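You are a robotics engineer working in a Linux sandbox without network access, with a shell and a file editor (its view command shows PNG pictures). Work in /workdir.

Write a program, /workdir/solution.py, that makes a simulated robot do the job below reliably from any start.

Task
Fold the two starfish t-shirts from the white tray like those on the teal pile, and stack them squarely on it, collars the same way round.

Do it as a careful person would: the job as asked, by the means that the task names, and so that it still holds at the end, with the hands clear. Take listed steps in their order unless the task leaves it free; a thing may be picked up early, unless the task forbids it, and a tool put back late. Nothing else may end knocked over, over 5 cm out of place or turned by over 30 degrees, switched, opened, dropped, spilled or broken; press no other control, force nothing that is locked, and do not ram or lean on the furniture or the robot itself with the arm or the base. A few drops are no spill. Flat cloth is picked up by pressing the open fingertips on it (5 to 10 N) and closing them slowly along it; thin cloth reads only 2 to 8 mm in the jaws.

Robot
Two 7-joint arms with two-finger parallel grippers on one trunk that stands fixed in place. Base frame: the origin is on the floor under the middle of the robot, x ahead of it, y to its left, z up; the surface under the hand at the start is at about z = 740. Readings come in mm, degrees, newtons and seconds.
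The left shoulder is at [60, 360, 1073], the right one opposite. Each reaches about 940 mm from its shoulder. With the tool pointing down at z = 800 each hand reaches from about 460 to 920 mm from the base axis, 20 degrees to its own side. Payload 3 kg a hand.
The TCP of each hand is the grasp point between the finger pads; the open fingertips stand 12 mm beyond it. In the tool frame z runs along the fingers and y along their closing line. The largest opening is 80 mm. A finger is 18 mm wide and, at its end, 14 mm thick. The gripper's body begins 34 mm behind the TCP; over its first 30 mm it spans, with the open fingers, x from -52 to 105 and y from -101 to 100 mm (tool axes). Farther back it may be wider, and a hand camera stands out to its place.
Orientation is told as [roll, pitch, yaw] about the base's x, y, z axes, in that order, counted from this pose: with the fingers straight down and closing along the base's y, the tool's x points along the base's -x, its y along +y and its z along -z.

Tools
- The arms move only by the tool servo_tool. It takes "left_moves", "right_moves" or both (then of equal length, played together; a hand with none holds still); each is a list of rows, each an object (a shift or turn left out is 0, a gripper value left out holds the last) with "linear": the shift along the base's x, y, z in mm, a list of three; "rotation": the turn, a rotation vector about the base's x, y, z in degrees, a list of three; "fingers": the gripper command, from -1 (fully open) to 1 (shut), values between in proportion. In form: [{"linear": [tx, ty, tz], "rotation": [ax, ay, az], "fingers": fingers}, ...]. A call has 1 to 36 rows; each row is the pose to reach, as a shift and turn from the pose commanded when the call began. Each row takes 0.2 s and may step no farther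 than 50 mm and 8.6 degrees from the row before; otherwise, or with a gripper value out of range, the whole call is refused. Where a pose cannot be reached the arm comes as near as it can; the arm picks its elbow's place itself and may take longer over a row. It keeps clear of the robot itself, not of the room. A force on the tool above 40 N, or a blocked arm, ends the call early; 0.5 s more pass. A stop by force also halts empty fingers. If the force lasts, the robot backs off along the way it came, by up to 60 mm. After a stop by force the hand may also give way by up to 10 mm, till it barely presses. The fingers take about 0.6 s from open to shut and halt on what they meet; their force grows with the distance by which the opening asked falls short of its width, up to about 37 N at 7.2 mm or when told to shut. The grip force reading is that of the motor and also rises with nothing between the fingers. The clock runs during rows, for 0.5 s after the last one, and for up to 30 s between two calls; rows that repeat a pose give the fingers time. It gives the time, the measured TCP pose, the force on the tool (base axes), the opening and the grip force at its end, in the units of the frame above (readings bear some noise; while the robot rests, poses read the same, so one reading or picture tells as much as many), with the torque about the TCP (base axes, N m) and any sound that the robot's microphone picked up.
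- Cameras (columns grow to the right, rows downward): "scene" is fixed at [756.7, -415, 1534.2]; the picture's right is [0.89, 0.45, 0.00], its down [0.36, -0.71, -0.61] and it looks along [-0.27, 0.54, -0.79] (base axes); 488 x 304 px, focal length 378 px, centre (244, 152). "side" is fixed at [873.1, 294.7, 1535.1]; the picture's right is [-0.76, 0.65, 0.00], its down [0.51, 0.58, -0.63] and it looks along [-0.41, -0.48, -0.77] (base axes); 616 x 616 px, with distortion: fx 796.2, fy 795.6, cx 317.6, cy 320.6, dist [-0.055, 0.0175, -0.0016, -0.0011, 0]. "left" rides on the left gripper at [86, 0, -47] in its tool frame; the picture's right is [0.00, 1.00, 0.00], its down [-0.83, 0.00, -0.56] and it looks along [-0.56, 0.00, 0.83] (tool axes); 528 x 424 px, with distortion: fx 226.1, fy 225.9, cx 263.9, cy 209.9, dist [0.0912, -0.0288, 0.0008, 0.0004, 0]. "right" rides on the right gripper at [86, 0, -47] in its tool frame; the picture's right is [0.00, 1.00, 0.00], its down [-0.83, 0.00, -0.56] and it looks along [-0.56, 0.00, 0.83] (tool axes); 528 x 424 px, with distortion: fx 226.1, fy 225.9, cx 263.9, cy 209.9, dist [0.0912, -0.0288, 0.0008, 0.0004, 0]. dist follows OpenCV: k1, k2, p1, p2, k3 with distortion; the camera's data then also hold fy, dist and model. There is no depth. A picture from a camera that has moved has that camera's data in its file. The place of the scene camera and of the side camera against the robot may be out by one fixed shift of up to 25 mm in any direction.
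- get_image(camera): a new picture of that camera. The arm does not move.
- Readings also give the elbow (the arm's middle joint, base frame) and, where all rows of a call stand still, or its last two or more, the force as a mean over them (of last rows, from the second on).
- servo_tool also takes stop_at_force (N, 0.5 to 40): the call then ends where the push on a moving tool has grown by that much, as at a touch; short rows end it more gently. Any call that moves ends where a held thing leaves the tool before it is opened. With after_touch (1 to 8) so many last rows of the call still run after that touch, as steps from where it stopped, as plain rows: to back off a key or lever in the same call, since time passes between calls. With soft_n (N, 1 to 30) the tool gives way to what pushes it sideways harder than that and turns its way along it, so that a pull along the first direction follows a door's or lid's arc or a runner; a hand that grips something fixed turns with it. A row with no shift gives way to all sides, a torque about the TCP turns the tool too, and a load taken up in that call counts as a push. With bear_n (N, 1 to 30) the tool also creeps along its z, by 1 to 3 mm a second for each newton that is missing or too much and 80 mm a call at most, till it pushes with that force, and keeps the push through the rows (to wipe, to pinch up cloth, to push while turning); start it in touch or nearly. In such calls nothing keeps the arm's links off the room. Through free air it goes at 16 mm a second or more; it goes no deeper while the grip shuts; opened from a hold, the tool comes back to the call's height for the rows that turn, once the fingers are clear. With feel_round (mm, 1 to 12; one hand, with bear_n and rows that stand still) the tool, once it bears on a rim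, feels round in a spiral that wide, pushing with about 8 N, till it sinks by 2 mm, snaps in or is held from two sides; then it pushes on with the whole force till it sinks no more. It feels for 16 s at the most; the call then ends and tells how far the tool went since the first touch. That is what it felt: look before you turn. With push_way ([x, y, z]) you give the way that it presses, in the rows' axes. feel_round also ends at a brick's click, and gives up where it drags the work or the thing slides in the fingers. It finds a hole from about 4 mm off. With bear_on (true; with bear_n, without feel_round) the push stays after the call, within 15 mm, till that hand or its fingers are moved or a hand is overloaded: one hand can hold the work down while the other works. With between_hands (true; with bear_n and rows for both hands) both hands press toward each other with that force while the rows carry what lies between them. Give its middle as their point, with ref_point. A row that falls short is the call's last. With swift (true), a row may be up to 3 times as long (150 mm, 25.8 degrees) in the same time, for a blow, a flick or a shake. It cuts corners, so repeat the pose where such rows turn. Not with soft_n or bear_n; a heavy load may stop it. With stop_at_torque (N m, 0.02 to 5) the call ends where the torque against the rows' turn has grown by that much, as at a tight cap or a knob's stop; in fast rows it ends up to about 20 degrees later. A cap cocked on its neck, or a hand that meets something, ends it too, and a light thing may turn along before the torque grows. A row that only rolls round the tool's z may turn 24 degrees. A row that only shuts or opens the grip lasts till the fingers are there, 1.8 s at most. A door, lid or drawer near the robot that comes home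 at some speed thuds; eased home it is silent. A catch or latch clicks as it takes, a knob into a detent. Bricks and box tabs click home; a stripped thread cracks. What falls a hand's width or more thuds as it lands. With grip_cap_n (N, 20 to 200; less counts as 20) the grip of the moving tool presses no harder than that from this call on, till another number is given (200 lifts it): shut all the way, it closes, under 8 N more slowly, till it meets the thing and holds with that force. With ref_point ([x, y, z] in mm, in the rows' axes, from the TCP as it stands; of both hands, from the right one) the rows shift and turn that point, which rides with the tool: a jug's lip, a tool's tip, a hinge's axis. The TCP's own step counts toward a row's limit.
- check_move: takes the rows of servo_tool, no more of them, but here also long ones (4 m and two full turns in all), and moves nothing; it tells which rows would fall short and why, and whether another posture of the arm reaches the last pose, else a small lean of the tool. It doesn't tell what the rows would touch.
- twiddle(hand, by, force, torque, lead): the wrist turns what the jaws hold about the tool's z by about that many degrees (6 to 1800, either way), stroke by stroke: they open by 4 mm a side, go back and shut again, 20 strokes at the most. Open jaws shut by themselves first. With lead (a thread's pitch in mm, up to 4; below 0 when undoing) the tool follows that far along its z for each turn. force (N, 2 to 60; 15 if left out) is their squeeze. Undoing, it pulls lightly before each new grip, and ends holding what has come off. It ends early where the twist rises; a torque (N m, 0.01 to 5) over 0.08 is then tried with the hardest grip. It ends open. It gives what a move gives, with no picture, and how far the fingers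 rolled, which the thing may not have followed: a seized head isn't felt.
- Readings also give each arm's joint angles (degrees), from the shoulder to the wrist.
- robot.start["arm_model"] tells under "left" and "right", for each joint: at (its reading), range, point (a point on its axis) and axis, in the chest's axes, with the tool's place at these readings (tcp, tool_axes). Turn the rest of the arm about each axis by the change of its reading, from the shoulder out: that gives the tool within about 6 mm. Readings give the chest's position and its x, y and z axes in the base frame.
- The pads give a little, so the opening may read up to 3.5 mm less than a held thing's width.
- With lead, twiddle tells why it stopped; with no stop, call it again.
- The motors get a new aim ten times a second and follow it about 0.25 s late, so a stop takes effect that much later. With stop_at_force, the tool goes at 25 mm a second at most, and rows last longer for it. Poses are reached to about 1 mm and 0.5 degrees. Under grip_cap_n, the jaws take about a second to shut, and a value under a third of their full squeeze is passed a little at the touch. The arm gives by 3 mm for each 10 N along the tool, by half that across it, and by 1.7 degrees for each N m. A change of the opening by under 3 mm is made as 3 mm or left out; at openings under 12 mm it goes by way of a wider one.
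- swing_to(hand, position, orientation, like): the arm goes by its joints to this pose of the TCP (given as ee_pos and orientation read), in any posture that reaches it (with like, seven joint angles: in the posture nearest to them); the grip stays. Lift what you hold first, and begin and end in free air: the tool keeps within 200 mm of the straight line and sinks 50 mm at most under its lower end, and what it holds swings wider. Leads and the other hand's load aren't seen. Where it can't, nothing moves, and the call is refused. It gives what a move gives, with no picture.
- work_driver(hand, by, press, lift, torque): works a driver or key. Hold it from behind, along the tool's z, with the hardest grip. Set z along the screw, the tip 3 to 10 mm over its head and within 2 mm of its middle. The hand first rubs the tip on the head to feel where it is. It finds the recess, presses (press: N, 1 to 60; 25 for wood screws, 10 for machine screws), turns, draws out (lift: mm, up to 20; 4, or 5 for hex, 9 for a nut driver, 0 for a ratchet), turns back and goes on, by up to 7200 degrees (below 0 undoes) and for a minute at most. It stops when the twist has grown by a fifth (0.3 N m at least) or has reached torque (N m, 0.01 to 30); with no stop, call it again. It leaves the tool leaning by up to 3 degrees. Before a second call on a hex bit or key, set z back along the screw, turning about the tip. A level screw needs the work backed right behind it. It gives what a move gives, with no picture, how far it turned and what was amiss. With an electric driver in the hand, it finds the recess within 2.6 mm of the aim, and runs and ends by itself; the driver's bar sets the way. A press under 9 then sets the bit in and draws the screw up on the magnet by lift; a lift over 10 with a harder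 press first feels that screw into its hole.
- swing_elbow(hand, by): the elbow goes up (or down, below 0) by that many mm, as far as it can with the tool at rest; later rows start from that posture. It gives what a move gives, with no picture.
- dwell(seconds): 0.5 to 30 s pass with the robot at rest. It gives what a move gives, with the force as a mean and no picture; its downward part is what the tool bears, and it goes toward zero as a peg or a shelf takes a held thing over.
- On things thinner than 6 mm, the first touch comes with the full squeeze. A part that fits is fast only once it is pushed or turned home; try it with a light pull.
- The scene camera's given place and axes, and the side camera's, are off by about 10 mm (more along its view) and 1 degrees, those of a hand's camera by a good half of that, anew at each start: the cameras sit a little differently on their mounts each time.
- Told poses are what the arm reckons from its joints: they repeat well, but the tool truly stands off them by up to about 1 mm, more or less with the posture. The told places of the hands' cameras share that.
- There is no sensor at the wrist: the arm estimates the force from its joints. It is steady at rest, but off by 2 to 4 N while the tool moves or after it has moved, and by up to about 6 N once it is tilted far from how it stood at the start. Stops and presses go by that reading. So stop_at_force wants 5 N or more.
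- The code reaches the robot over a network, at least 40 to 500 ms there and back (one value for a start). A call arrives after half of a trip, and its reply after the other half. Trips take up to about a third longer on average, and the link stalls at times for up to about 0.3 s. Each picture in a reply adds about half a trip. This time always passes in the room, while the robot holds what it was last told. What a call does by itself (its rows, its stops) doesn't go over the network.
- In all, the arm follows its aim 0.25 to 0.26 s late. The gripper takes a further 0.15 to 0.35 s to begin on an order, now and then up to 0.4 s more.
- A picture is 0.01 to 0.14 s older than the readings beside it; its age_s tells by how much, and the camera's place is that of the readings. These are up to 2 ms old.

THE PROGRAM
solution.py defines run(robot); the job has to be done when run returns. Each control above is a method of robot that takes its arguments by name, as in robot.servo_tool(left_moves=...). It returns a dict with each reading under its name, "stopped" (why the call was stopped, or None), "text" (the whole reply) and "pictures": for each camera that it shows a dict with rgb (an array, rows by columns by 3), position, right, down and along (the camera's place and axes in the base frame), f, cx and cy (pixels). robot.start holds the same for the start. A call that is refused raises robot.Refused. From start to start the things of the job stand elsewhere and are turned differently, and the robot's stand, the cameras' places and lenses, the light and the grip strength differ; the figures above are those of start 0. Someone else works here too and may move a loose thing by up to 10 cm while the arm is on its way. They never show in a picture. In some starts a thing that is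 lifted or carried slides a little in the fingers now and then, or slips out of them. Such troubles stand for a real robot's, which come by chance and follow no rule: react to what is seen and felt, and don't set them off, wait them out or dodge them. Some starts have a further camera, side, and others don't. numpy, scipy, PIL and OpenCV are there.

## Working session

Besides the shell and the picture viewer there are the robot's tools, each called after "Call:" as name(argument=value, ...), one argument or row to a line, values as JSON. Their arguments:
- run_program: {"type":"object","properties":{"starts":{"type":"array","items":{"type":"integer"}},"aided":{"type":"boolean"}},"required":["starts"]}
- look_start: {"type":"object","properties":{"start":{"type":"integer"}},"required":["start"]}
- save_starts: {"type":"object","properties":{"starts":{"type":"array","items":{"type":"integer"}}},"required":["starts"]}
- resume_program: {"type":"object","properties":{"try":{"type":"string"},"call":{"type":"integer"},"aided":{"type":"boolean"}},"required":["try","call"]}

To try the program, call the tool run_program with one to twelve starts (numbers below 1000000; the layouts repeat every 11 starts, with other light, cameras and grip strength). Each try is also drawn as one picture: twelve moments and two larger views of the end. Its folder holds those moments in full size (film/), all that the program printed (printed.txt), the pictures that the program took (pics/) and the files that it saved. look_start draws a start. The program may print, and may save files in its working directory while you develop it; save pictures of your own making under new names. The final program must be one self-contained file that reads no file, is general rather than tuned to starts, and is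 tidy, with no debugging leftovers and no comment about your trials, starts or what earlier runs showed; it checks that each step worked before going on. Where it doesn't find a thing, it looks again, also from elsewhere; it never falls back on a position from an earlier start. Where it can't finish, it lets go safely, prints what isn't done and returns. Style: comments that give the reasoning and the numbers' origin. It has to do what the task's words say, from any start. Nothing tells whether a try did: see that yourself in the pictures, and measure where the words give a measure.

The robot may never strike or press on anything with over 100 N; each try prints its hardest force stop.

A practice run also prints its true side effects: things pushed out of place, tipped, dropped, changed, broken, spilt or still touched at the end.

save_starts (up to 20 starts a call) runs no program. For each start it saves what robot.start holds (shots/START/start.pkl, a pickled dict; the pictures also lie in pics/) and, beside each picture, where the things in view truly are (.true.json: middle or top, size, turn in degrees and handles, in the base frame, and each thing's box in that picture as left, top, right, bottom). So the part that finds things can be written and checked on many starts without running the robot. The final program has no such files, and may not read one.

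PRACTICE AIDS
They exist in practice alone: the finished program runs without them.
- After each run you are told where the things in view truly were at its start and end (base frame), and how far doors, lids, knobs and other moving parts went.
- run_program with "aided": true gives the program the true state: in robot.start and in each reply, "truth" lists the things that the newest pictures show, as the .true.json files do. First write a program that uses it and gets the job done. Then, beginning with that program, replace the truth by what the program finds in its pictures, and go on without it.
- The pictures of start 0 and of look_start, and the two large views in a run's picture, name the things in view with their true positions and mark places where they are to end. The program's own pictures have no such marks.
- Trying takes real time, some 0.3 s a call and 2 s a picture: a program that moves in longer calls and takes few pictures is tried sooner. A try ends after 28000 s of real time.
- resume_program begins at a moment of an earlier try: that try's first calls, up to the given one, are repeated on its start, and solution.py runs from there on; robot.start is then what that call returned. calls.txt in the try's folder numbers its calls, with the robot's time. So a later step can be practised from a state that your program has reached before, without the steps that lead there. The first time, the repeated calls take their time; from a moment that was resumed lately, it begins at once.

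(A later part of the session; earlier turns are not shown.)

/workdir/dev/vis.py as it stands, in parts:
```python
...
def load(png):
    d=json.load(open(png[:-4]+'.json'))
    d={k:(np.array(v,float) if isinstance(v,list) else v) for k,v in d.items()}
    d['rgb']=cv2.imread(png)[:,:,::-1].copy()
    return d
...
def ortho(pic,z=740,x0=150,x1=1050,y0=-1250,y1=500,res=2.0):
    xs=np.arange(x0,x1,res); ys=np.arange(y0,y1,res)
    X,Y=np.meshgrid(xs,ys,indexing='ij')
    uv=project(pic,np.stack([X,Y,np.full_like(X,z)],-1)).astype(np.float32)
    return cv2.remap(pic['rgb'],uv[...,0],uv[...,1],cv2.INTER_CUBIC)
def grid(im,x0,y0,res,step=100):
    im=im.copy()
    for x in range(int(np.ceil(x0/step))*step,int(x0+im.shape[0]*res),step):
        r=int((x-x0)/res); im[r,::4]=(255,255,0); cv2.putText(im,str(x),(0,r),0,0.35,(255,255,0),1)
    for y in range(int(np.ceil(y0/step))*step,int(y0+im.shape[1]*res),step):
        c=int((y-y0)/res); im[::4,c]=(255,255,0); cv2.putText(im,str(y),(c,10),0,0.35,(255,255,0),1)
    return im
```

```bash
cd /workdir; cat dev/exp1.py; echo ------------; cat dev/exp2.py; echo -----------; cat dev/vis.py dev/mont.py; cat runs/007_start5/calls.txt | cut -c1-200; cat runs/007_start5/printed.txt
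```

```text
def pinch(A, goals, mode, gap=45, sink=1.0):
    """goals: {hand: (xy, closing heading)}"""
    yaws = {h: jaw_yaw(h, g[0], g[1]) for h, g in goals.items()}
    A.fly([{h: dict(p=at(g[0], 840), yaw=yaws[h], gap=gap) for h, g in goals.items()}], tag='hover')
    if mode == 'pos':
        z = TABLE + TIP - sink
        A.play([{h: dict(p=at(g[0], z+12), yaw=yaws[h]) for h, g in goals.items()},
                {'n': 2, **{h: dict(p=at(g[0], z)) for h, g in goals.items()}}], tag='down')
        A.play([{'n': 6, **{h: dict(gap=0, slow=True) for h in goals}}, {'n': 2}], tag='close')
    else:
        A.play([{h: dict(p=at(g[0], TABLE+TIP+10), yaw=yaws[h]) for h, g in goals.items()}], tag='down')
        A.play([{'n': 3, **{h: {} for h in goals}}, {'n': 6, **{h: dict(gap=0, slow=True) for h in goals}}, {'n': 2}], bear_n=7, tag='close')
    return yaws

def run(robot):
    print(os.getcwd())
    A = Arms(robot)
    T = {o['name']: o for o in robot.start['truth']}
    edge = T['blue gift tray']['centre'][1] - 290
    tray = T['t-shirt tray']; tc = np.array(tray['centre'][:2]); ta = tray['yaw'] + 90
    variant = int(round(abs(tc[1]))) % 2
    mode = ['pos', 'bear'][variant]
    print('edge', edge, 'mode', mode)
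    cy = min(-100, edge - 230)
    # slide the tray
    g = tc + 95*way(ta) + 93*way(ta-90)
    A.fly([{'right': dict(p=at(g, 900), yaw=ta, gap=40), 'left': dict(p=[450, 200, 1100], yaw=0)}], tag='tray')
    A.play([{'right': dict(p=at(g, 772))}, {'n': 4, 'right': dict(gap=0)}], tag='tray')
    legs = []
    for c, a in (((tc[0], edge-480), ta), ((650, edge-600), -45), ((800, edge-660), -90)):
        legs.append({'right': dict(p=at(np.array(c) + 95*way(a) + 93*way(a-90), 773), yaw=a)})
    A.play(legs, tag='slide')
    A.play([{'n': 3, 'right': dict(gap=40)}, {'right': dict(p=A.p['right']+[0, 0, 130])}], tag='off')
    # pick blue
    b = np.array(T['blue t-shirt']['centre'][:2]) - [15, 0]
    yw = jaw_yaw('right', b, heading(b-SHOULDER['right'][:2])+90)
    A.fly([{'right': dict(p=at(b, 930), yaw=yw, gap=50)}], tag='blue')
    A.play([{'right': dict(p=at(b, 812), yaw=yw)}, {'n': 5, 'right': dict(gap=0)}], tag='blue')
    A.pic('right')
    holder = 'right'; hy = {'right': 0.}
    for it, length in enumerate((380, 560)):
        free = OTHER[holder]; side = -1 if holder == 'right' else 1
        spot = np.array([480., cy - side*60])
        A.play([{holder: dict(p=A.p[holder]+[0, 0, 120], yaw=hy[holder])},
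                {holder: dict(p=at(spot, TABLE+length+30), yaw=hy[holder]),
                 free: dict(p=at(spot - [0, side*380], 1050), R=rot_of([0, -25, side*75]), gap=80)}], tag='lift')
        A.pic(free)
        A.play([{holder: dict(p=at(spot + [0, side*30], TABLE+length-130), yaw=hy[holder])},
                {holder: dict(p=at(spot + [0, side*280], TABLE+length-270), yaw=hy[holder]),
                 free: look_pose(free, spot - [0, side*60], 420, side*60, 15)}], tag='lay')
        pic = A.pic(free)
        P = cloth_points(pic, True, edge, spot)
        d = unit(spot - A.p[holder][:2]); s = P @ d
        tip = P[s > s.max() - 6].mean(0)
        inner = P[np.linalg.norm(P - tip, axis=1) < 50].mean(0)
        u = unit(inner - tip); gp = tip + 18*u
        print('tip', tip, 'grip', gp)
        hy.update(pinch(A, {free: (gp, heading(u))}, mode))
        if it == 0:
            A.play([{'n': 4, holder: dict(gap=60), free: dict(p=A.p[free]+[0, 0, 30])},
                    {holder: dict(p=A.p[holder]+[0, side*80, 150])}], tag='let go')
            holder = free
    # stretch
    mid = np.array([700., cy]); 
    mid = np.array([600., cy])
    A.play([{free: dict(p=A.p[free]+[0, 0, 100])}, {'left': dict(p=at(mid+[0, 190], 1150), yaw=hy['left']), 'right': dict(p=at(mid-[0, 190], 1150), yaw=hy['right'])}], tag='up')
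    A.pic('side'); A.pic('left')
    A.play([{'left': dict(p=at(mid+[0, 330], 1150)), 'right': dict(p=at(mid-[0, 330], 1150))}], step=10, stop_at_force=6, tag='stretch')
    A.pic('side'); A.pic('left')
    half = (A.p['left'][1] - A.p['right'][1])/2 - 8
    print('span', 2*half+16)
    def both(x, z): return {'left': dict(p=[x, cy+half, z], yaw=hy['left']), 'right': dict(p=[x, cy-half, z], yaw=hy['right'])}
    A.play([both(330, 1100), both(360, 960), both(500, 830), both(680, 775)], tag='lay')
    A.play([{'n': 4, 'left': dict(gap=40), 'right': dict(gap=40)}, {h: dict(p=A.p[h]+[0, 0, 100]) for h in HANDS}], tag='let go')
    A.fly([{'left': dict(p=[450, 250, 1100], yaw=0, gap=80), 'right': dict(**look_pose('right', [520, cy], 520), gap=80)}], tag='look')
    A.pic('right')
    C = np.array(A.truth['blue t-shirt']['own_corners'])[2:, :2]; cen = np.array(A.truth['blue t-shirt']['centre'][:2])
    if C[0, 1] < C[1, 1]: C = C[::-1]
    goals = {}
    for h, c in zip(HANDS, C):
        u = unit(cen - c); goals[h] = (c + 15*u, heading(u))
    hy = pinch(A, goals, mode)
    A.play([{h: dict(p=A.p[h]+[0, 0, 100]) for h in HANDS}, {'left': dict(p=at(mid+[0, 170], 1200), yaw=hy['left']), 'right': dict(p=at(mid-[0, 170], 1200), yaw=hy['right'])}], tag='up')
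    A.play([{'left': dict(p=at(mid+[0, 330], 1200)), 'right': dict(p=at(mid-[0, 330], 1200))}], step=10, stop_at_force=6, tag='stretch')
    A.pic('side'); A.pic('left')
    half = (A.p['left'][1] - A.p['right'][1])/2 - 8
    print('span', 2*half+16)
    A.play([both(300, 1170), both(330, 1030), both(500, 860), both(700, 770)], tag='lay')
    A.play([{'n': 4, 'left': dict(gap=40), 'right': dict(gap=40)}, {h: dict(p=A.p[h]+[0, 0, 100]) for h in HANDS}], tag='let go')
    A.fly([{'left': dict(p=[450, 250, 1100], yaw=0, gap=80), 'right': dict(**look_pose('right', [520, cy], 520), gap=80)}], tag='look')
    A.pic('right')
------------
def near_yaw(h, p, yaw):
    az = heading(np.asarray(p)[:2] - SHOULDER[h][:2]) + (-45 if h == 'left' else 45)
    return az + wrap(yaw - az)

def pinch(A, goals, gap=30, rise=10, **kw):
    """goals: {hand: (xy, yaw)}"""
    A.play([{h: dict(p=at(g[0], 860), yaw=g[1], gap=gap) for h, g in goals.items()},
            {h: dict(p=at(g[0], TABLE+TIP+rise), yaw=g[1]) for h, g in goals.items()}], tag='down')
    A.play([{'n': 3, **{h: {} for h in goals}}, {h: dict(gap=0) for h in goals}], bear_n=7, tag='close', **kw)

def pair_goals(P, Q):
    if P[1] < Q[1]: P, Q = Q, P
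    a = heading(P - Q)
    return {'left': (P, a + 180 - 360*(a > 0)), 'right': (Q, a)}

def hang_lay(A, goals, cy, depth, sign, x_end, more=120):
    P, Q = goals['left'][0], goals['right'][0]
    half = np.linalg.norm(P - Q)/2
    z = TABLE + depth + 25
    x0 = x_end - sign*(depth - 20)
    def both(x, z): return {'left': dict(p=[x, cy+half, z], yaw=-90), 'right': dict(p=[x, cy-half, z], yaw=90)}
    A.play([{h: dict(p=A.p[h]+[0, 0, 120]) for h in HANDS}, both(x0, z)], tag='up')
    A.pic('left')
    h0 = half; half += more/2
    A.play([both(x0, z)], step=5, stop_at_force=5, tag='stretch')
    A.pic('side')
    f = (A.last['right_wrist_force'][1] - A.last['left_wrist_force'][1])/2
    half = (A.p['left'][1] - A.p['right'][1])/2 - max(0, f - 1)/0.33/2
    print('span', 2*h0, '->', 2*half, 'f', f)
    A.play([both(x0 + sign*20, z-70), both(x0 + sign*0.45*depth, TABLE+0.4*depth), both(x_end - sign*60, 790), both(x_end, 765)], tag='lay')
    A.play([{'left': dict(gap=30), 'right': dict(gap=30)}, {h: dict(p=A.p[h]+[sign*10, 0, 100]) for h in HANDS}], tag='let go')

def look(A, c):
    A.play([{'left': dict(p=[450, 250, 1000], yaw=-45), 'right': dict(**look_pose('right', c, 520), gap=80)}], tag='look')
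    return A.pic('right')

def run(robot):
    A = Arms(robot); edge = 50; cy = -170
    goals = pair_goals(np.array([622., 0]), np.array([492., -252]))
    print(goals)
    pinch(A, goals)
    hang_lay(A, goals, cy, 400, 1, 690)
    pic = look(A, [520, cy])
    t = A.truth['blue t-shirt']; C = np.array(t['own_corners'])[:, :2]; N = np.array(t['neck'][:2])
    P = cloth_points(pic, True, edge, np.array(t['centre'][:2]))
    u = unit(N - C[:2].mean(0)); v = np.array([-u[1], u[0]])
    G = []
    for s in (115, -115):
        m = np.abs((P - N) @ v - s) < 4
        G.append(N + s*v + u*(((P[m] - N) @ u).max() - 6))
    # the near point goes to the left hand
    G.sort(key=lambda g: g[0])
    a = heading(G[0] - G[1])
    goals = {'left': (G[0], near_yaw('left', G[0], a + 180)), 'right': (G[1], near_yaw('right', G[1], a))}
    print(goals)
    for h in HANDS:
        print(robot.check_move(**{h+'_moves': [dict(linear=(at(goals[h][0], 760)-A.p[h]).tolist(), rotation=Rot.from_matrix(rot_of([0,0,goals[h][1]]) @ A.R[h].T).as_rotvec(degrees=True).tolist())]})['text'])
-----------
import json, cv2, numpy as np
def load(png):
    d=json.load(open(png[:-4]+'.json'))
    d={k:(np.array(v,float) if isinstance(v,list) else v) for k,v in d.items()}
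    d['rgb']=cv2.imread(png)[:,:,::-1].copy()
    return d
def project(pic, P):
    Q=np.asarray(P,float)-pic['position']
    x,y,z=Q@pic['right'],Q@pic['down'],Q@pic['along']
    zz=np.maximum(z,1e-3); x=x/zz; y=y/zz
    k1,k2,p1,p2,k3=pic.get('dist',np.zeros(5))
    r2=np.minimum(x*x+y*y,2.6); g=1+k1*r2+k2*r2*r2+k3*r2**3
    xd=x*g+2*p1*x*y+p2*(r2+2*x*x); yd=y*g+p1*(r2+2*y*y)+2*p2*x*y
    u=pic['f']*xd+pic['cx']; v=pic.get('fy',pic['f'])*yd+pic['cy']
    u=np.where(z>1,u,-1e4)
    return np.stack([u,v],-1)
def ortho(pic,z=740,x0=150,x1=1050,y0=-1250,y1=500,res=2.0):
    xs=np.arange(x0,x1,res); ys=np.arange(y0,y1,res)
    X,Y=np.meshgrid(xs,ys,indexing='ij')
    uv=project(pic,np.stack([X,Y,np.full_like(X,z)],-1)).astype(np.float32)
    return cv2.remap(pic['rgb'],uv[...,0],uv[...,1],cv2.INTER_CUBIC)
def grid(im,x0,y0,res,step=100):
    im=im.copy()
    for x in range(int(np.ceil(x0/step))*step,int(x0+im.shape[0]*res),step):
        r=int((x-x0)/res); im[r,::4]=(255,255,0); cv2.putText(im,str(x),(0,r),0,0.35,(255,255,0),1)
    for y in range(int(np.ceil(y0/step))*step,int(y0+im.shape[1]*res),step):
        c=int((y-y0)/res); im[::4,c]=(255,255,0); cv2.putText(im,str(y),(c,10),0,0.35,(255,255,0),1)
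    return im
import sys, glob, cv2, numpy as np, os
def mont(files, out, cols=3, h=424, label=True):
    ims=[]
    for f in files:
        im=cv2.imread(f)
        im=cv2.resize(im,(int(round(im.shape[1]*h/im.shape[0])),h),interpolation=cv2.INTER_AREA if im.shape[0]>h else cv2.INTER_CUBIC)
        if label: cv2.putText(im,os.path.basename(f)[:-4],(3,14),0,0.5,(0,255,255),1)
        ims.append(im)
    rows=[np.hstack(ims[i:i+cols]) for i in range(0,len(ims),cols)]
    W=max(r.shape[1] for r in rows)
    cv2.imwrite(out,np.vstack([np.pad(r,((0,0),(0,W-r.shape[1]),(0,0))) for r in rows]))
if __name__=='__main__':
    cols=int(sys.argv[1]); h=int(sys.argv[2]); files=[]
    for a in sys.argv[3:]:
        files+= [f for f in sorted(glob.glob(a+'/pics/*.png')) if '/000_' not in f] if os.path.isdir(a) else [a]
    mont(files,'/workdir/tmp/a.png',cols,h)
1 1.5 s servo_tool
2 4.6 s servo_tool
3 9.7 s servo_tool
4 12.2 s servo_tool
5 14.2 s servo_tool
6 21.7 s servo_tool
7 21.9 s get_image
8 25.3 s servo_tool
9 25.5 s get_image
10 29.8 s servo_tool
11 30.0 s get_image
12 33.1 s servo_tool
13 34.6 s servo_tool
14 42.8 s servo_tool
15 45.2 s servo_tool
16 49.3 s servo_tool
17 49.5 s get_image
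18 53.7 s servo_tool
19 53.9 s get_image
20 56.3 s servo_tool
21 57.8 s servo_tool
22 65.5 s servo_tool
23 68.7 s servo_tool
24 68.9 s get_image
25 69.2 s get_image
26 70.7 s servo_tool
27 70.9 s get_image
28 71.2 s get_image
29 76.2 s servo_tool
30 79.4 s servo_tool
31 82.0 s servo_tool
32 82.3 s get_image
33 86.7 s servo_tool
34 89.7 s servo_tool
35 93.8 s servo_tool
36 94.0 s get_image
37 96.3 s servo_tool
38 96.5 s get_image
39 100.2 s servo_tool
40 102.8 s servo_tool
41 106.8 s servo_tool
42 107.0 s get_image
43 107.4 s check_move
44 107.6 s check_move
{'left': (array([622.,   0.]), -117.28798794551551), 'right': (array([ 492., -252.]), 62.712012054484504)}
down       n=18 t=86.7 dt=4.4 real=8 | l [620.8, -0.4, 762.2] err=1 F=[-0.6, 1.0, -0.2] gap=30.1 | r [491.1, -251.5, 762.4] err=1 F=[-1.0, 1.1, -0.5] gap=29.8 
close      n=4 t=89.7 dt=3.0 real=40 | l [622.7, -0.3, 755.0] err=7 F=[-1.4, 0.8, 6.6] gap=2.8 | r [492.2, -251.9, 755.3] err=7 F=[-1.1, -0.7, 8.7] gap=2.2 
up         n=13 t=93.8 dt=4.1 real=44 | l [309.5, -28.2, 1161.5] err=4 F=[-0.5, -0.2, -0.7] gap=2.6 | r [310.7, -311.3, 1162.8] err=2 F=[-2.1, 2.5, -1.1] gap=2.2 
   T orange t-shirt [793.0, -523.0, 780.0] [[814.0, -605.0, 751.0], [827.0, -524.0, 746.0], [860.0, -449.0, 747.0], [714.0, -557.0, 751.0]] [755.0, -443.0, 755.0] 0.19 860.0
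   T blue t-shirt [310.0, -192.0, 978.0] [[310.0, -22.0, 1156.0], [313.0, 15.0, 886.0], [320.0, -243.0, 745.0], [298.0, -322.0, 1140.0]] [335.0, -343.0, 949.0] 0.13 1160.0
stretch    n=13 t=96.3 dt=2.5 real=21 | l [309.4, -4.2, 1162.7] err=36 F=[-1.1, -0.1, -1.1] gap=2.6 | r [309.9, -337.1, 1163.5] err=35 F=[-1.3, 4.8, 1.0] gap=2.2 stopped in row 7 (left hand): the force on the tool changed by as much as was asked; the commanded pose now lies on the row's line, as far along as the tool got
     >> ["stopped in row 7 (left hand): the force on the tool changed by as much as was asked; the commanded pose now lies on the row's line, as far along as the tool got"]
   T orange t-shirt [793.0, -523.0, 780.0] [[814.0, -605.0, 751.0], [827.0, -524.0, 746.0], [860.0, -449.0, 747.0], [714.0, -557.0, 751.0]] [755.0, -443.0, 755.0] 0.19 860.0
   T blue t-shirt [310.0, -190.0, 997.0] [[310.0, 2.0, 1158.0], [302.0, -4.0, 885.0], [315.0, -221.0, 770.0], [295.0, -344.0, 1147.0]] [333.0, -324.0, 952.0] 0.12 1161.0
span 283.55599094358774 -> 328.50606060606066 f 2.4499999999999997
lay        n=14 t=100.2 dt=3.9 real=41 | l [689.0, -5.2, 765.5] err=1 F=[0.3, -0.6, 0.4] gap=2.8 | r [689.9, -333.3, 765.2] err=1 F=[-3.2, 5.8, 1.0] gap=2.2 
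let go     n=4 t=102.8 dt=2.6 real=19 | l [700.6, -4.3, 865.6] err=2 F=[-0.8, -0.3, -0.8] gap=29.8 | r [699.4, -334.0, 864.4] err=1 F=[-3.3, 1.7, 0.3] gap=30.2 
look       n=12 t=106.8 dt=4.0 real=4 | l [449.7, 249.1, 999.4] err=1 F=[1.0, 0.4, -2.2] gap=29.8 | r [582.8, -171.0, 1184.7] err=1 F=[0.0, 2.9, 1.2] gap=79.4 
   T orange t-shirt [793.0, -523.0, 780.0] [[814.0, -605.0, 751.0], [827.0, -524.0, 746.0], [860.0, -449.0, 747.0], [714.0, -557.0, 751.0]] [755.0, -443.0, 755.0] 0.19 860.0
   T blue t-shirt [543.0, -203.0, 745.0] [[726.0, -46.0, 747.0], [444.0, 10.0, 750.0], [324.0, -242.0, 744.0], [664.0, -342.0, 757.0]] [510.0, -363.0, 754.0] 0.9 768.0
{'left': (array([ 401.79640793, -319.38081792]), -10.360398820003397), 'right': (array([ 628.17152037, -360.76671193]), 169.63960117999653)}
every row is in reach
every row is in reach
```

View /workdir/runs/007_start5/pics/056_right.png

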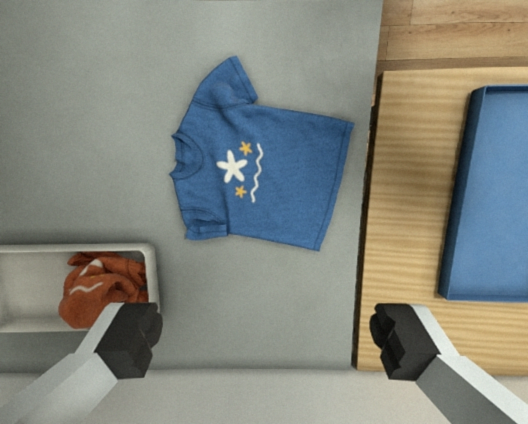

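```bash
cd /workdir; ls runs/007_start5 runs/007_start5/pics runs/003_start0/pics runs/005_start0/pics start0/pics; cat shots/0/pics/*scene.true.json | head -c 3000
```

```text
runs/003_start0/pics:
000_left.json
000_left.png
000_right.json
000_right.png
000_scene.json
000_scene.png
000_side.json
000_side.png
003_right.json
003_right.png
006_right.json
006_right.png
008_right.json
008_right.png

runs/005_start0/pics:
000_left.json
000_left.png
000_right.json
000_right.png
000_scene.json
000_scene.png
000_side.json
000_side.png
002_right.json
002_right.png
005_right.json
005_right.png

runs/007_start5:
calls.txt
film
film.png
pics
printed.txt
solution.py

runs/007_start5/pics:
043_right.json
043_right.png
048_left.json
048_left.png
051_side.json
051_side.png
056_right.json
056_right.png

start0/pics:
000_left.json
000_left.png
000_right.json
000_right.png
000_scene.json
000_scene.png
000_side.json
000_side.png
{"time_s": 0.0, "things": [{"name": "orange t-shirt", "centre": [366.0, -182.0, 780.0], "corners": [[282.0, -212.0, 754.0], [411.0, -269.0, 748.0], [454.0, -145.0, 759.0], [311.0, -88.0, 763.0]], "top_z": 861.0, "own_corners": [[451.0, -178.0, 751.0], [374.0, -150.0, 746.0], [308.0, -102.0, 747.0], [383.0, -265.0, 751.0]], "lies_open": 0.19, "neck": [281.0, -203.0, 755.0], "box": [102, 203, 176, 279]}, {"name": "blue t-shirt", "centre": [805.0, -101.0, 770.0], "corners": [[732.0, -139.0, 772.0], [851.0, -181.0, 745.0], [879.0, -30.0, 744.0], [756.0, -38.0, 748.0]], "top_z": 840.0, "own_corners": [[844.0, -67.0, 742.0], [849.0, -128.0, 741.0], [840.0, -174.0, 741.0], [767.0, -81.0, 741.0]], "lies_open": 0.2, "neck": [834.0, -152.0, 768.0], "box": [295, 249, 382, 304]}, {"name": "t-shirt tray", "centre": [452.0, -193.0, 762.0], "size": [190.0, 360.0, 45.0], "yaw": -102.0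, "tilt": 0, "foot_top_z": [740.0, 785.0], "box": [89, 187, 255, 304]}, {"name": "blue gift tray", "centre": [608.0, 340.0, 755.0], "size": [220.0, 440.0, 30.0], "yaw": -90.0, "tilt": 0, "foot_top_z": [740.0, 770.0], "box": [230, 63, 409, 174]}]}
```

```bash
cd /workdir; python3 dev/mont.py 2 640 runs/003_start0/pics/006_right.png runs/003_start0/pics/008_right.png; cat runs/003_start0/printed.txt | cut -c1-400 | tail -20; cat runs/003_start0/pics/008_right.json
```

```text
right_ee_pos: [449.6, -600.5, 1149.9]
right_orientation: [0.1, 0.0, 0.0]
right_wrist_force: [-0.8, 0.3, -0.5]
right_ft_torque: [-0.24, 0.05, 0.02]
right_finger_gap: 79.9
right_finger_force: 0.0
right_joint angles: [-9.7, -19.4, -19.5, 126.4, -6.6, 72.2, -26.1]
right_elbow: [24.0, -382.0, 1397.0]
right joints allow a turn about the tool's z of: [150.0, -230.0]
chest position: [0.2, -0.2, 1072.9]
chest axes: [[1.0, -0.0001, 0.0], [0.0001, 1.0, 0.0001], [0.0, -0.0001, 1.0]]
go right 5 rows 2.1 s real; t 4.4 [450.6, -599.2, 1150.9] [0.0, 33.8, 0.0] [-1.6, 0.8, -0.4] None []
img 1.3837907314300537
dict_keys(['stopped', 'text', 'taken', 'truth', 'pictures'])
taken
[{'name': 'orange t-shirt', 'centre': [366.0, -182.0, 780.0], 'corners': [[282.0, -212.0, 754.0], [411.0, -269.0, 748.0], [454.0, -145.0, 759.0], [311.0, -88.0, 763.0]], 'top_z': 861.0, 'own_corners': [[451.0, -178.0, 751.0], [374.0, -150.0, 746.0], [308.0, -102.0, 747.0], [383.0, -265.0, 751.0]], 'lies_open': 0.19, 'neck': [281.0, -203.0, 755.0]}, {'name': 'blue t-shirt', 'centre': [805.0, -101.0
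go right 6 rows 2.2 s real; t 6.9 [398.9, -851.6, 1099.1] [0.1, 33.9, 0.0] [1.1, 1.5, 0.1] None []
[{'name': 'orange t-shirt', 'centre': [366.0, -182.0, 780.0], 'corners': [[282.0, -212.0, 754.0], [411.0, -269.0, 748.0], [454.0, -145.0, 759.0], [311.0, -88.0, 763.0]], 'top_z': 861.0, 'own_corners': [[451.0, -178.0, 751.0], [374.0, -150.0, 746.0], [308.0, -102.0, 747.0], [383.0, -265.0, 751.0]], 'lies_open': 0.19, 'neck': [281.0, -203.0, 755.0]}, {'name': 'blue t-shirt', 'centre': [805.0, -101.0
go right 5 rows 2.1 s real; t 9.1 [401.1, -898.9, 900.5] [-0.1, 34.4, -0.2] [0.7, 1.8, 1.2] None []
[{'name': 'orange t-shirt', 'centre': [366.0, -182.0, 780.0], 'corners': [[282.0, -212.0, 754.0], [411.0, -269.0, 748.0], [454.0, -145.0, 759.0], [311.0, -88.0, 763.0]], 'top_z': 861.0, 'own_corners': [[451.0, -178.0, 751.0], [374.0, -150.0, 746.0], [308.0, -102.0, 747.0], [383.0, -265.0, 751.0]], 'lies_open': 0.19, 'neck': [281.0, -203.0, 755.0]}, {'name': 'blue t-shirt', 'centre': [805.0, -101.0
{"position": [355.4, -898.2, 987.5], "right": [0.0009, 1.0, -0.0017], "down": [1.0, -0.0009, -0.0026], "along": [-0.0026, -0.0017, -1.0], "f": 226.1, "cx": 263.9, "cy": 209.9, "fy": 225.9, "dist": [0.0912, -0.0288, 0.0008, 0.0004, 0], "model": "radial", "age_s": 0.04}
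```

View /workdir/tmp/a.png

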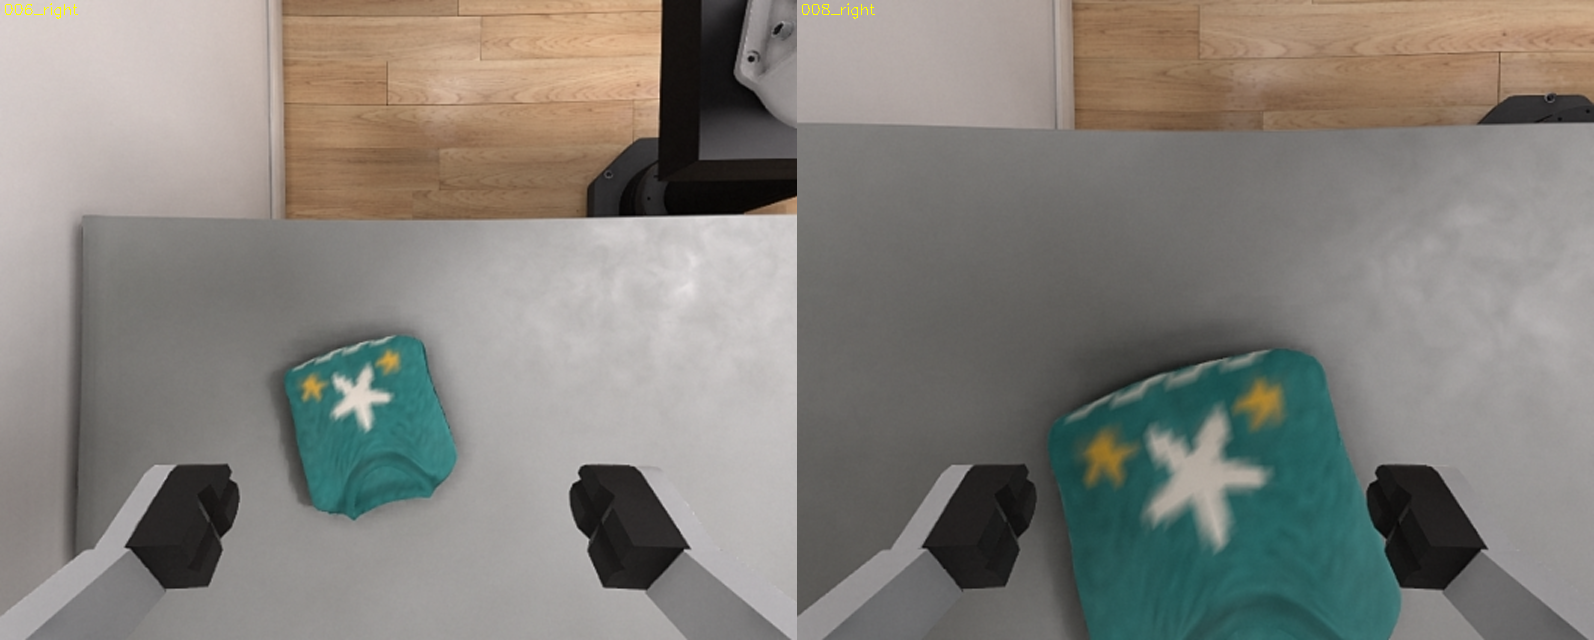

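```bash
cd /workdir; for s in 0 1 2 4 5 9; do ls runs/006_start$s/pics | grep png | grep -v 000_ | tr '\n' ' '; echo; done; python3 dev/mont.py 5 300 runs/006_start5 runs/007_start5
```

```text
009_right.png 011_left.png 014_left.png 022_right.png 024_right.png 031_side.png 032_left.png 035_side.png 036_left.png 041_right.png 051_side.png 052_left.png 057_right.png 
009_right.png 011_left.png 014_left.png 022_right.png 024_right.png 031_side.png 032_left.png 035_side.png 036_left.png 041_right.png 050_side.png 051_left.png 056_right.png 
009_right.png 012_left.png 015_left.png 023_right.png 025_right.png 032_side.png 033_left.png 036_side.png 037_left.png 042_right.png 051_side.png 052_left.png 057_right.png 
009_right.png 012_left.png 014_left.png 022_right.png 025_right.png 031_side.png 032_left.png 035_side.png 036_left.png 042_right.png 051_side.png 052_left.png 057_right.png 
009_right.png 011_left.png 014_left.png 022_right.png 024_right.png 031_side.png 032_left.png 035_side.png 036_left.png 042_right.png 051_side.png 052_left.png 058_right.png 
011_right.png 013_left.png 016_left.png 025_right.png 027_right.png 034_side.png 035_left.png 038_side.png 039_left.png 045_right.png 054_side.png 055_left.png 060_right.png 
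```

View /workdir/tmp/a.png

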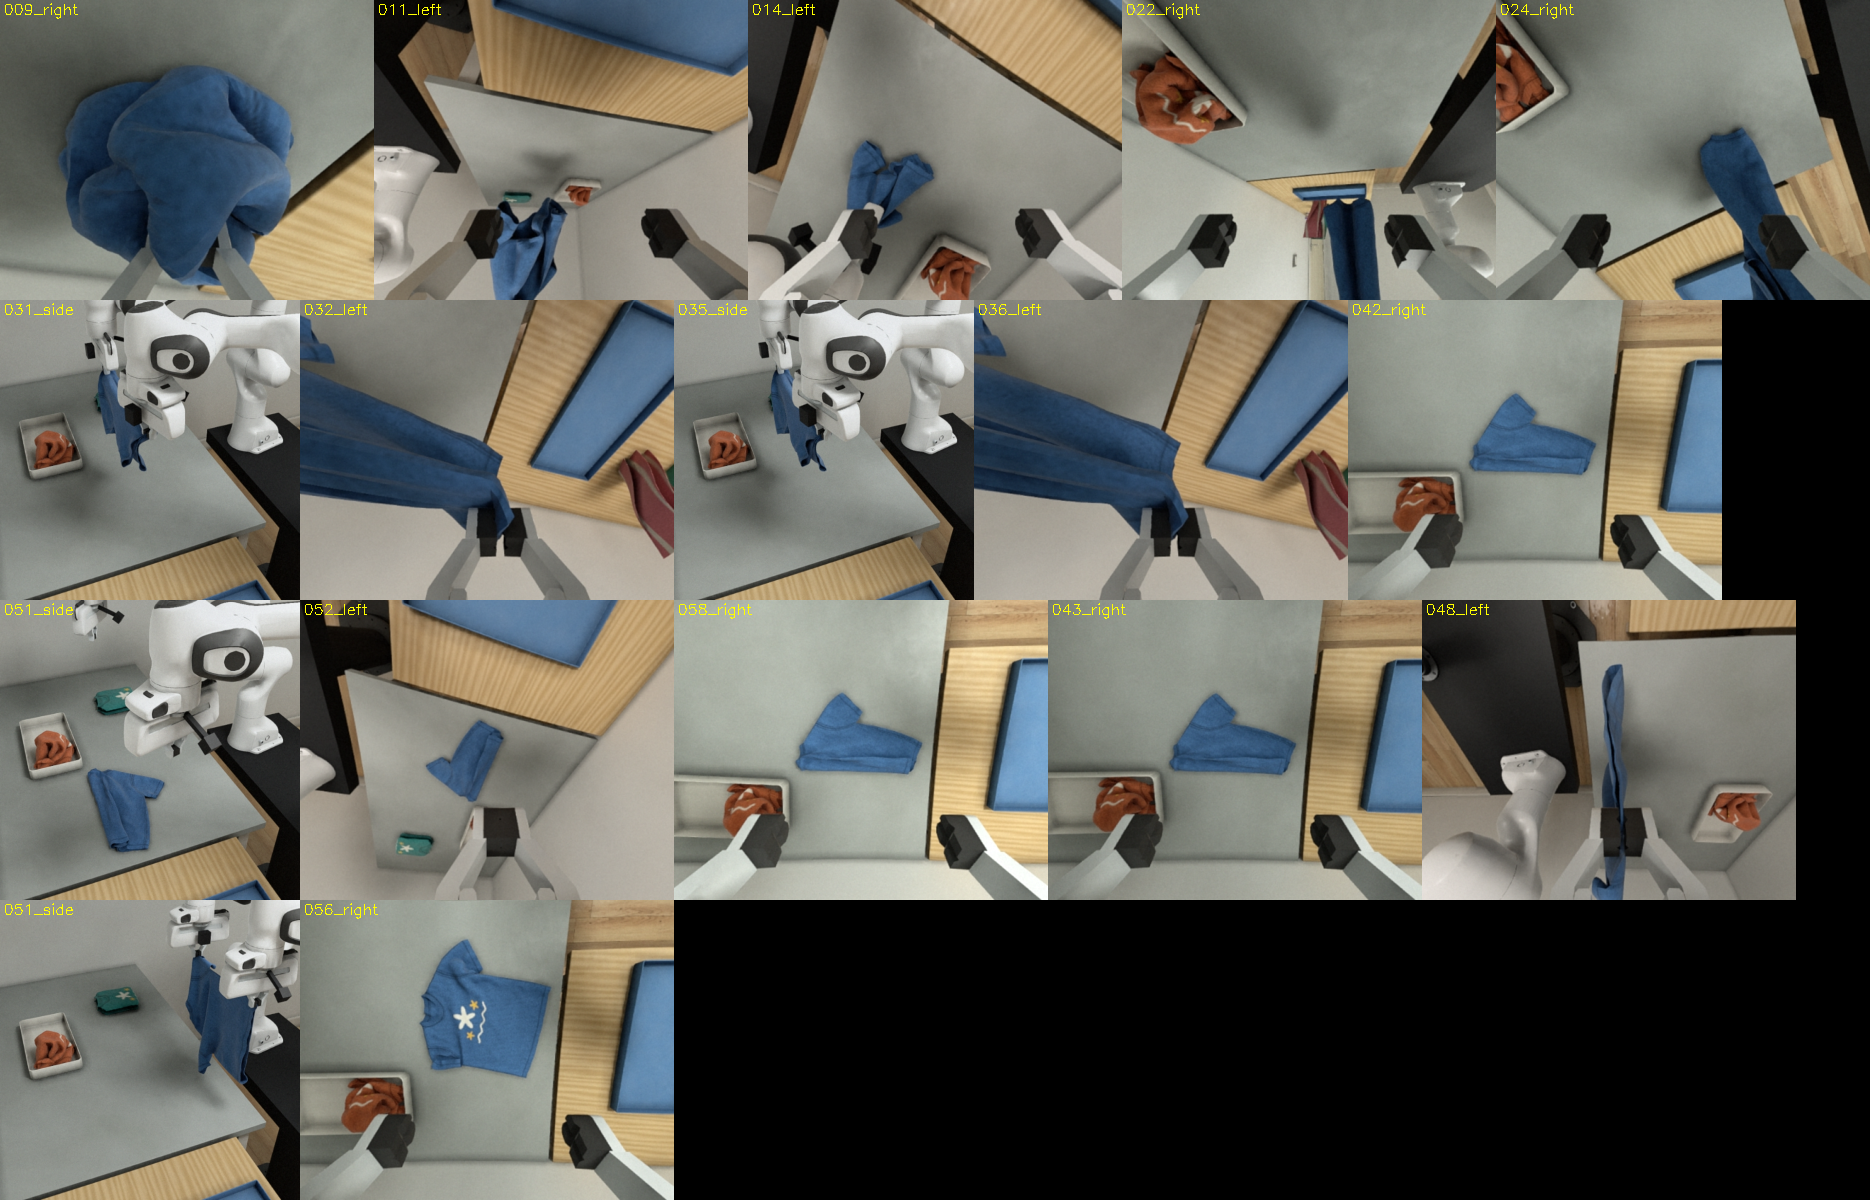

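```bash
cd /workdir; grep -o "{'name': 'teal[^}]*}" runs/005_start5/printed.txt | head -3; cut -c1-300 runs/005_start5/printed.txt | head -20; python3 - <<'E'
import pickle
s=pickle.load(open('shots/5/start.pkl','rb'))
print(s.keys())
import json
print(json.dumps(s['arm_model'],default=lambda a:a.tolist())[:2500])
print(s['text'])
E
```

```text
T0 1798060941.3473313 2
go right 8 rows 2.9 s real; t 2.6 [560.4, -650.3, 1249.6] [-0.2, 34.0, 0.1] [1.0, 0.8, 2.1] None []
[]
go right 12 rows 3.3 s real; t 6.2 [558.9, -149.9, 1250.0] [-0.2, 33.8, -0.1] [1.6, 0.9, 1.1] None []
T1 1798060951.6316857
dict_keys(['stopped', 'text', 'time_s', 'left_ee_pos', 'left_orientation', 'left_wrist_force', 'left_ft_torque', 'left_finger_gap', 'left_finger_force', 'left_joint angles', 'left_elbow', 'right_ee_pos', 'right_orientation', 'right_wrist_force', 'right_ft_torque', 'right_finger_gap', 'right_finger_force', 'right_joint angles', 'right_elbow', 'chest position', 'chest axes', 'pictures', 'arm_model'])
{"left": {"at": [12.51, -11.47, 6.45, 139.66, 1.66, 51.77, 17.79], "range": [[-164.0, 164.0], [-99.0, 99.0], [-164.0, 164.0], [6.0, 174.0], [-164.0, 164.0], [-33.0, 179.0], [-209.0, 119.0]], "point": [[60.0, 360.0, 0.0], [60.0, 360.0, 0.0], [-1.3, 373.6, 309.7], [75.1, 347.2, 326.0], [410.1, 237.0, 153.0], [410.1, 237.0, 153.0], [493.8, 210.1, 46.0]], "axis": [[0.0, 0.0, -1.0], [0.2166, 0.9763, 0.0], [0.1941, -0.043, -0.98], [0.3226, 0.9463, 0.0223], [-0.7477, 0.2403, 0.6191], [0.3057, 0.9521, -0.0005], [0.0004, 0.0003, 1.0]], "slides": [false, false, false, false, false, false, false], "tcp": [493.8, 210.1, -54.0], "tool_axes": [[-1.0, 0.0001, 0.0004], [0.0001, 1.0, -0.0003], [-0.0004, -0.0003, -1.0]]}, "right": {"at": [1.78, -3.93, -0.41, 115.8, -0.03, 68.14, 1.36], "range": [[-164.0, 164.0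], [-99.0, 99.0], [-164.0, 164.0], [6.0, 174.0], [-164.0, 164.0], [-33.0, 179.0], [-209.0, 119.0]], "point": [[60.0, -360.0, 0.0], [60.0, -360.0, 0.0], [38.4, -360.7, 315.3], [120.6, -358.7, 320.9], [507.6, -349.4, 254.4], [507.6, -349.4, 254.4], [595.6, -347.2, 147.4]], "axis": [[0.0, 0.0, 1.0], [-0.0311, 0.9995, 0.0], [-0.0685, -0.0021, 0.9977], [-0.024, 0.9997, 0.0005], [0.9278, 0.0225, -0.3725], [-0.0243, 0.9997, -0.0001], [-0.0001, -0.0001, -1.0]], "slides": [false, false, false, false, false, false, false], "tcp": [595.6, -347.2, 47.4], "tool_axes": [[-1.0, -0.0006, 0.0001], [-0.0006, 1.0, -0.0001], [-0.0001, -0.0001, -1.0]]}}
time_s: 0.0
left_ee_pos: [493.7, 210.3, 1019.1]
left_orientation: [0.0, 0.0, 0.0]
left_wrist_force: [0.0, 0.0, 0.0]
left_ft_torque: [0.0, 0.0, 0.0]
left_finger_gap: 80.0
left_finger_force: 0.0
left_joint angles: [12.5, -11.5, 6.4, 139.7, 1.7, 51.8, 17.8]
left_elbow: [74.9, 347.0, 1399.0]
right_ee_pos: [595.6, -346.9, 1120.5]
right_orientation: [0.0, 0.0, 0.1]
right_wrist_force: [0.0, 0.0, 0.0]
right_ft_torque: [0.0, 0.0, 0.0]
right_finger_gap: 80.0
right_finger_force: 0.1
right_joint angles: [1.8, -3.9, -0.4, 115.8, 0.0, 68.1, 1.4]
right_elbow: [121.1, -358.9, 1393.9]
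chest position: [0.1, -0.0, 1072.9]
chest axes: [[1.0, 0.0004, 0.0], [-0.0004, 1.0, 0.0], [0.0, 0.0, 1.0]]
```

```bash
cd /workdir; python3 - <<'E'
import sys; sys.path.insert(0,'dev')
from vis import *
a=load('runs/005_start5/pics/002_right.png'); b=load('runs/007_start5/pics/056_right.png')
A=grid(ortho(a,778,200,800,-1150,-550,1.0),200,-1150,1.0,50)
B=grid(ortho(b,744,200,800,-550,50,1.0),200,-550,1.0,50)
cv2.imwrite('tmp/a.png',np.hstack([A,B])[:,:,::-1])
E
```

```text
(no output)
```

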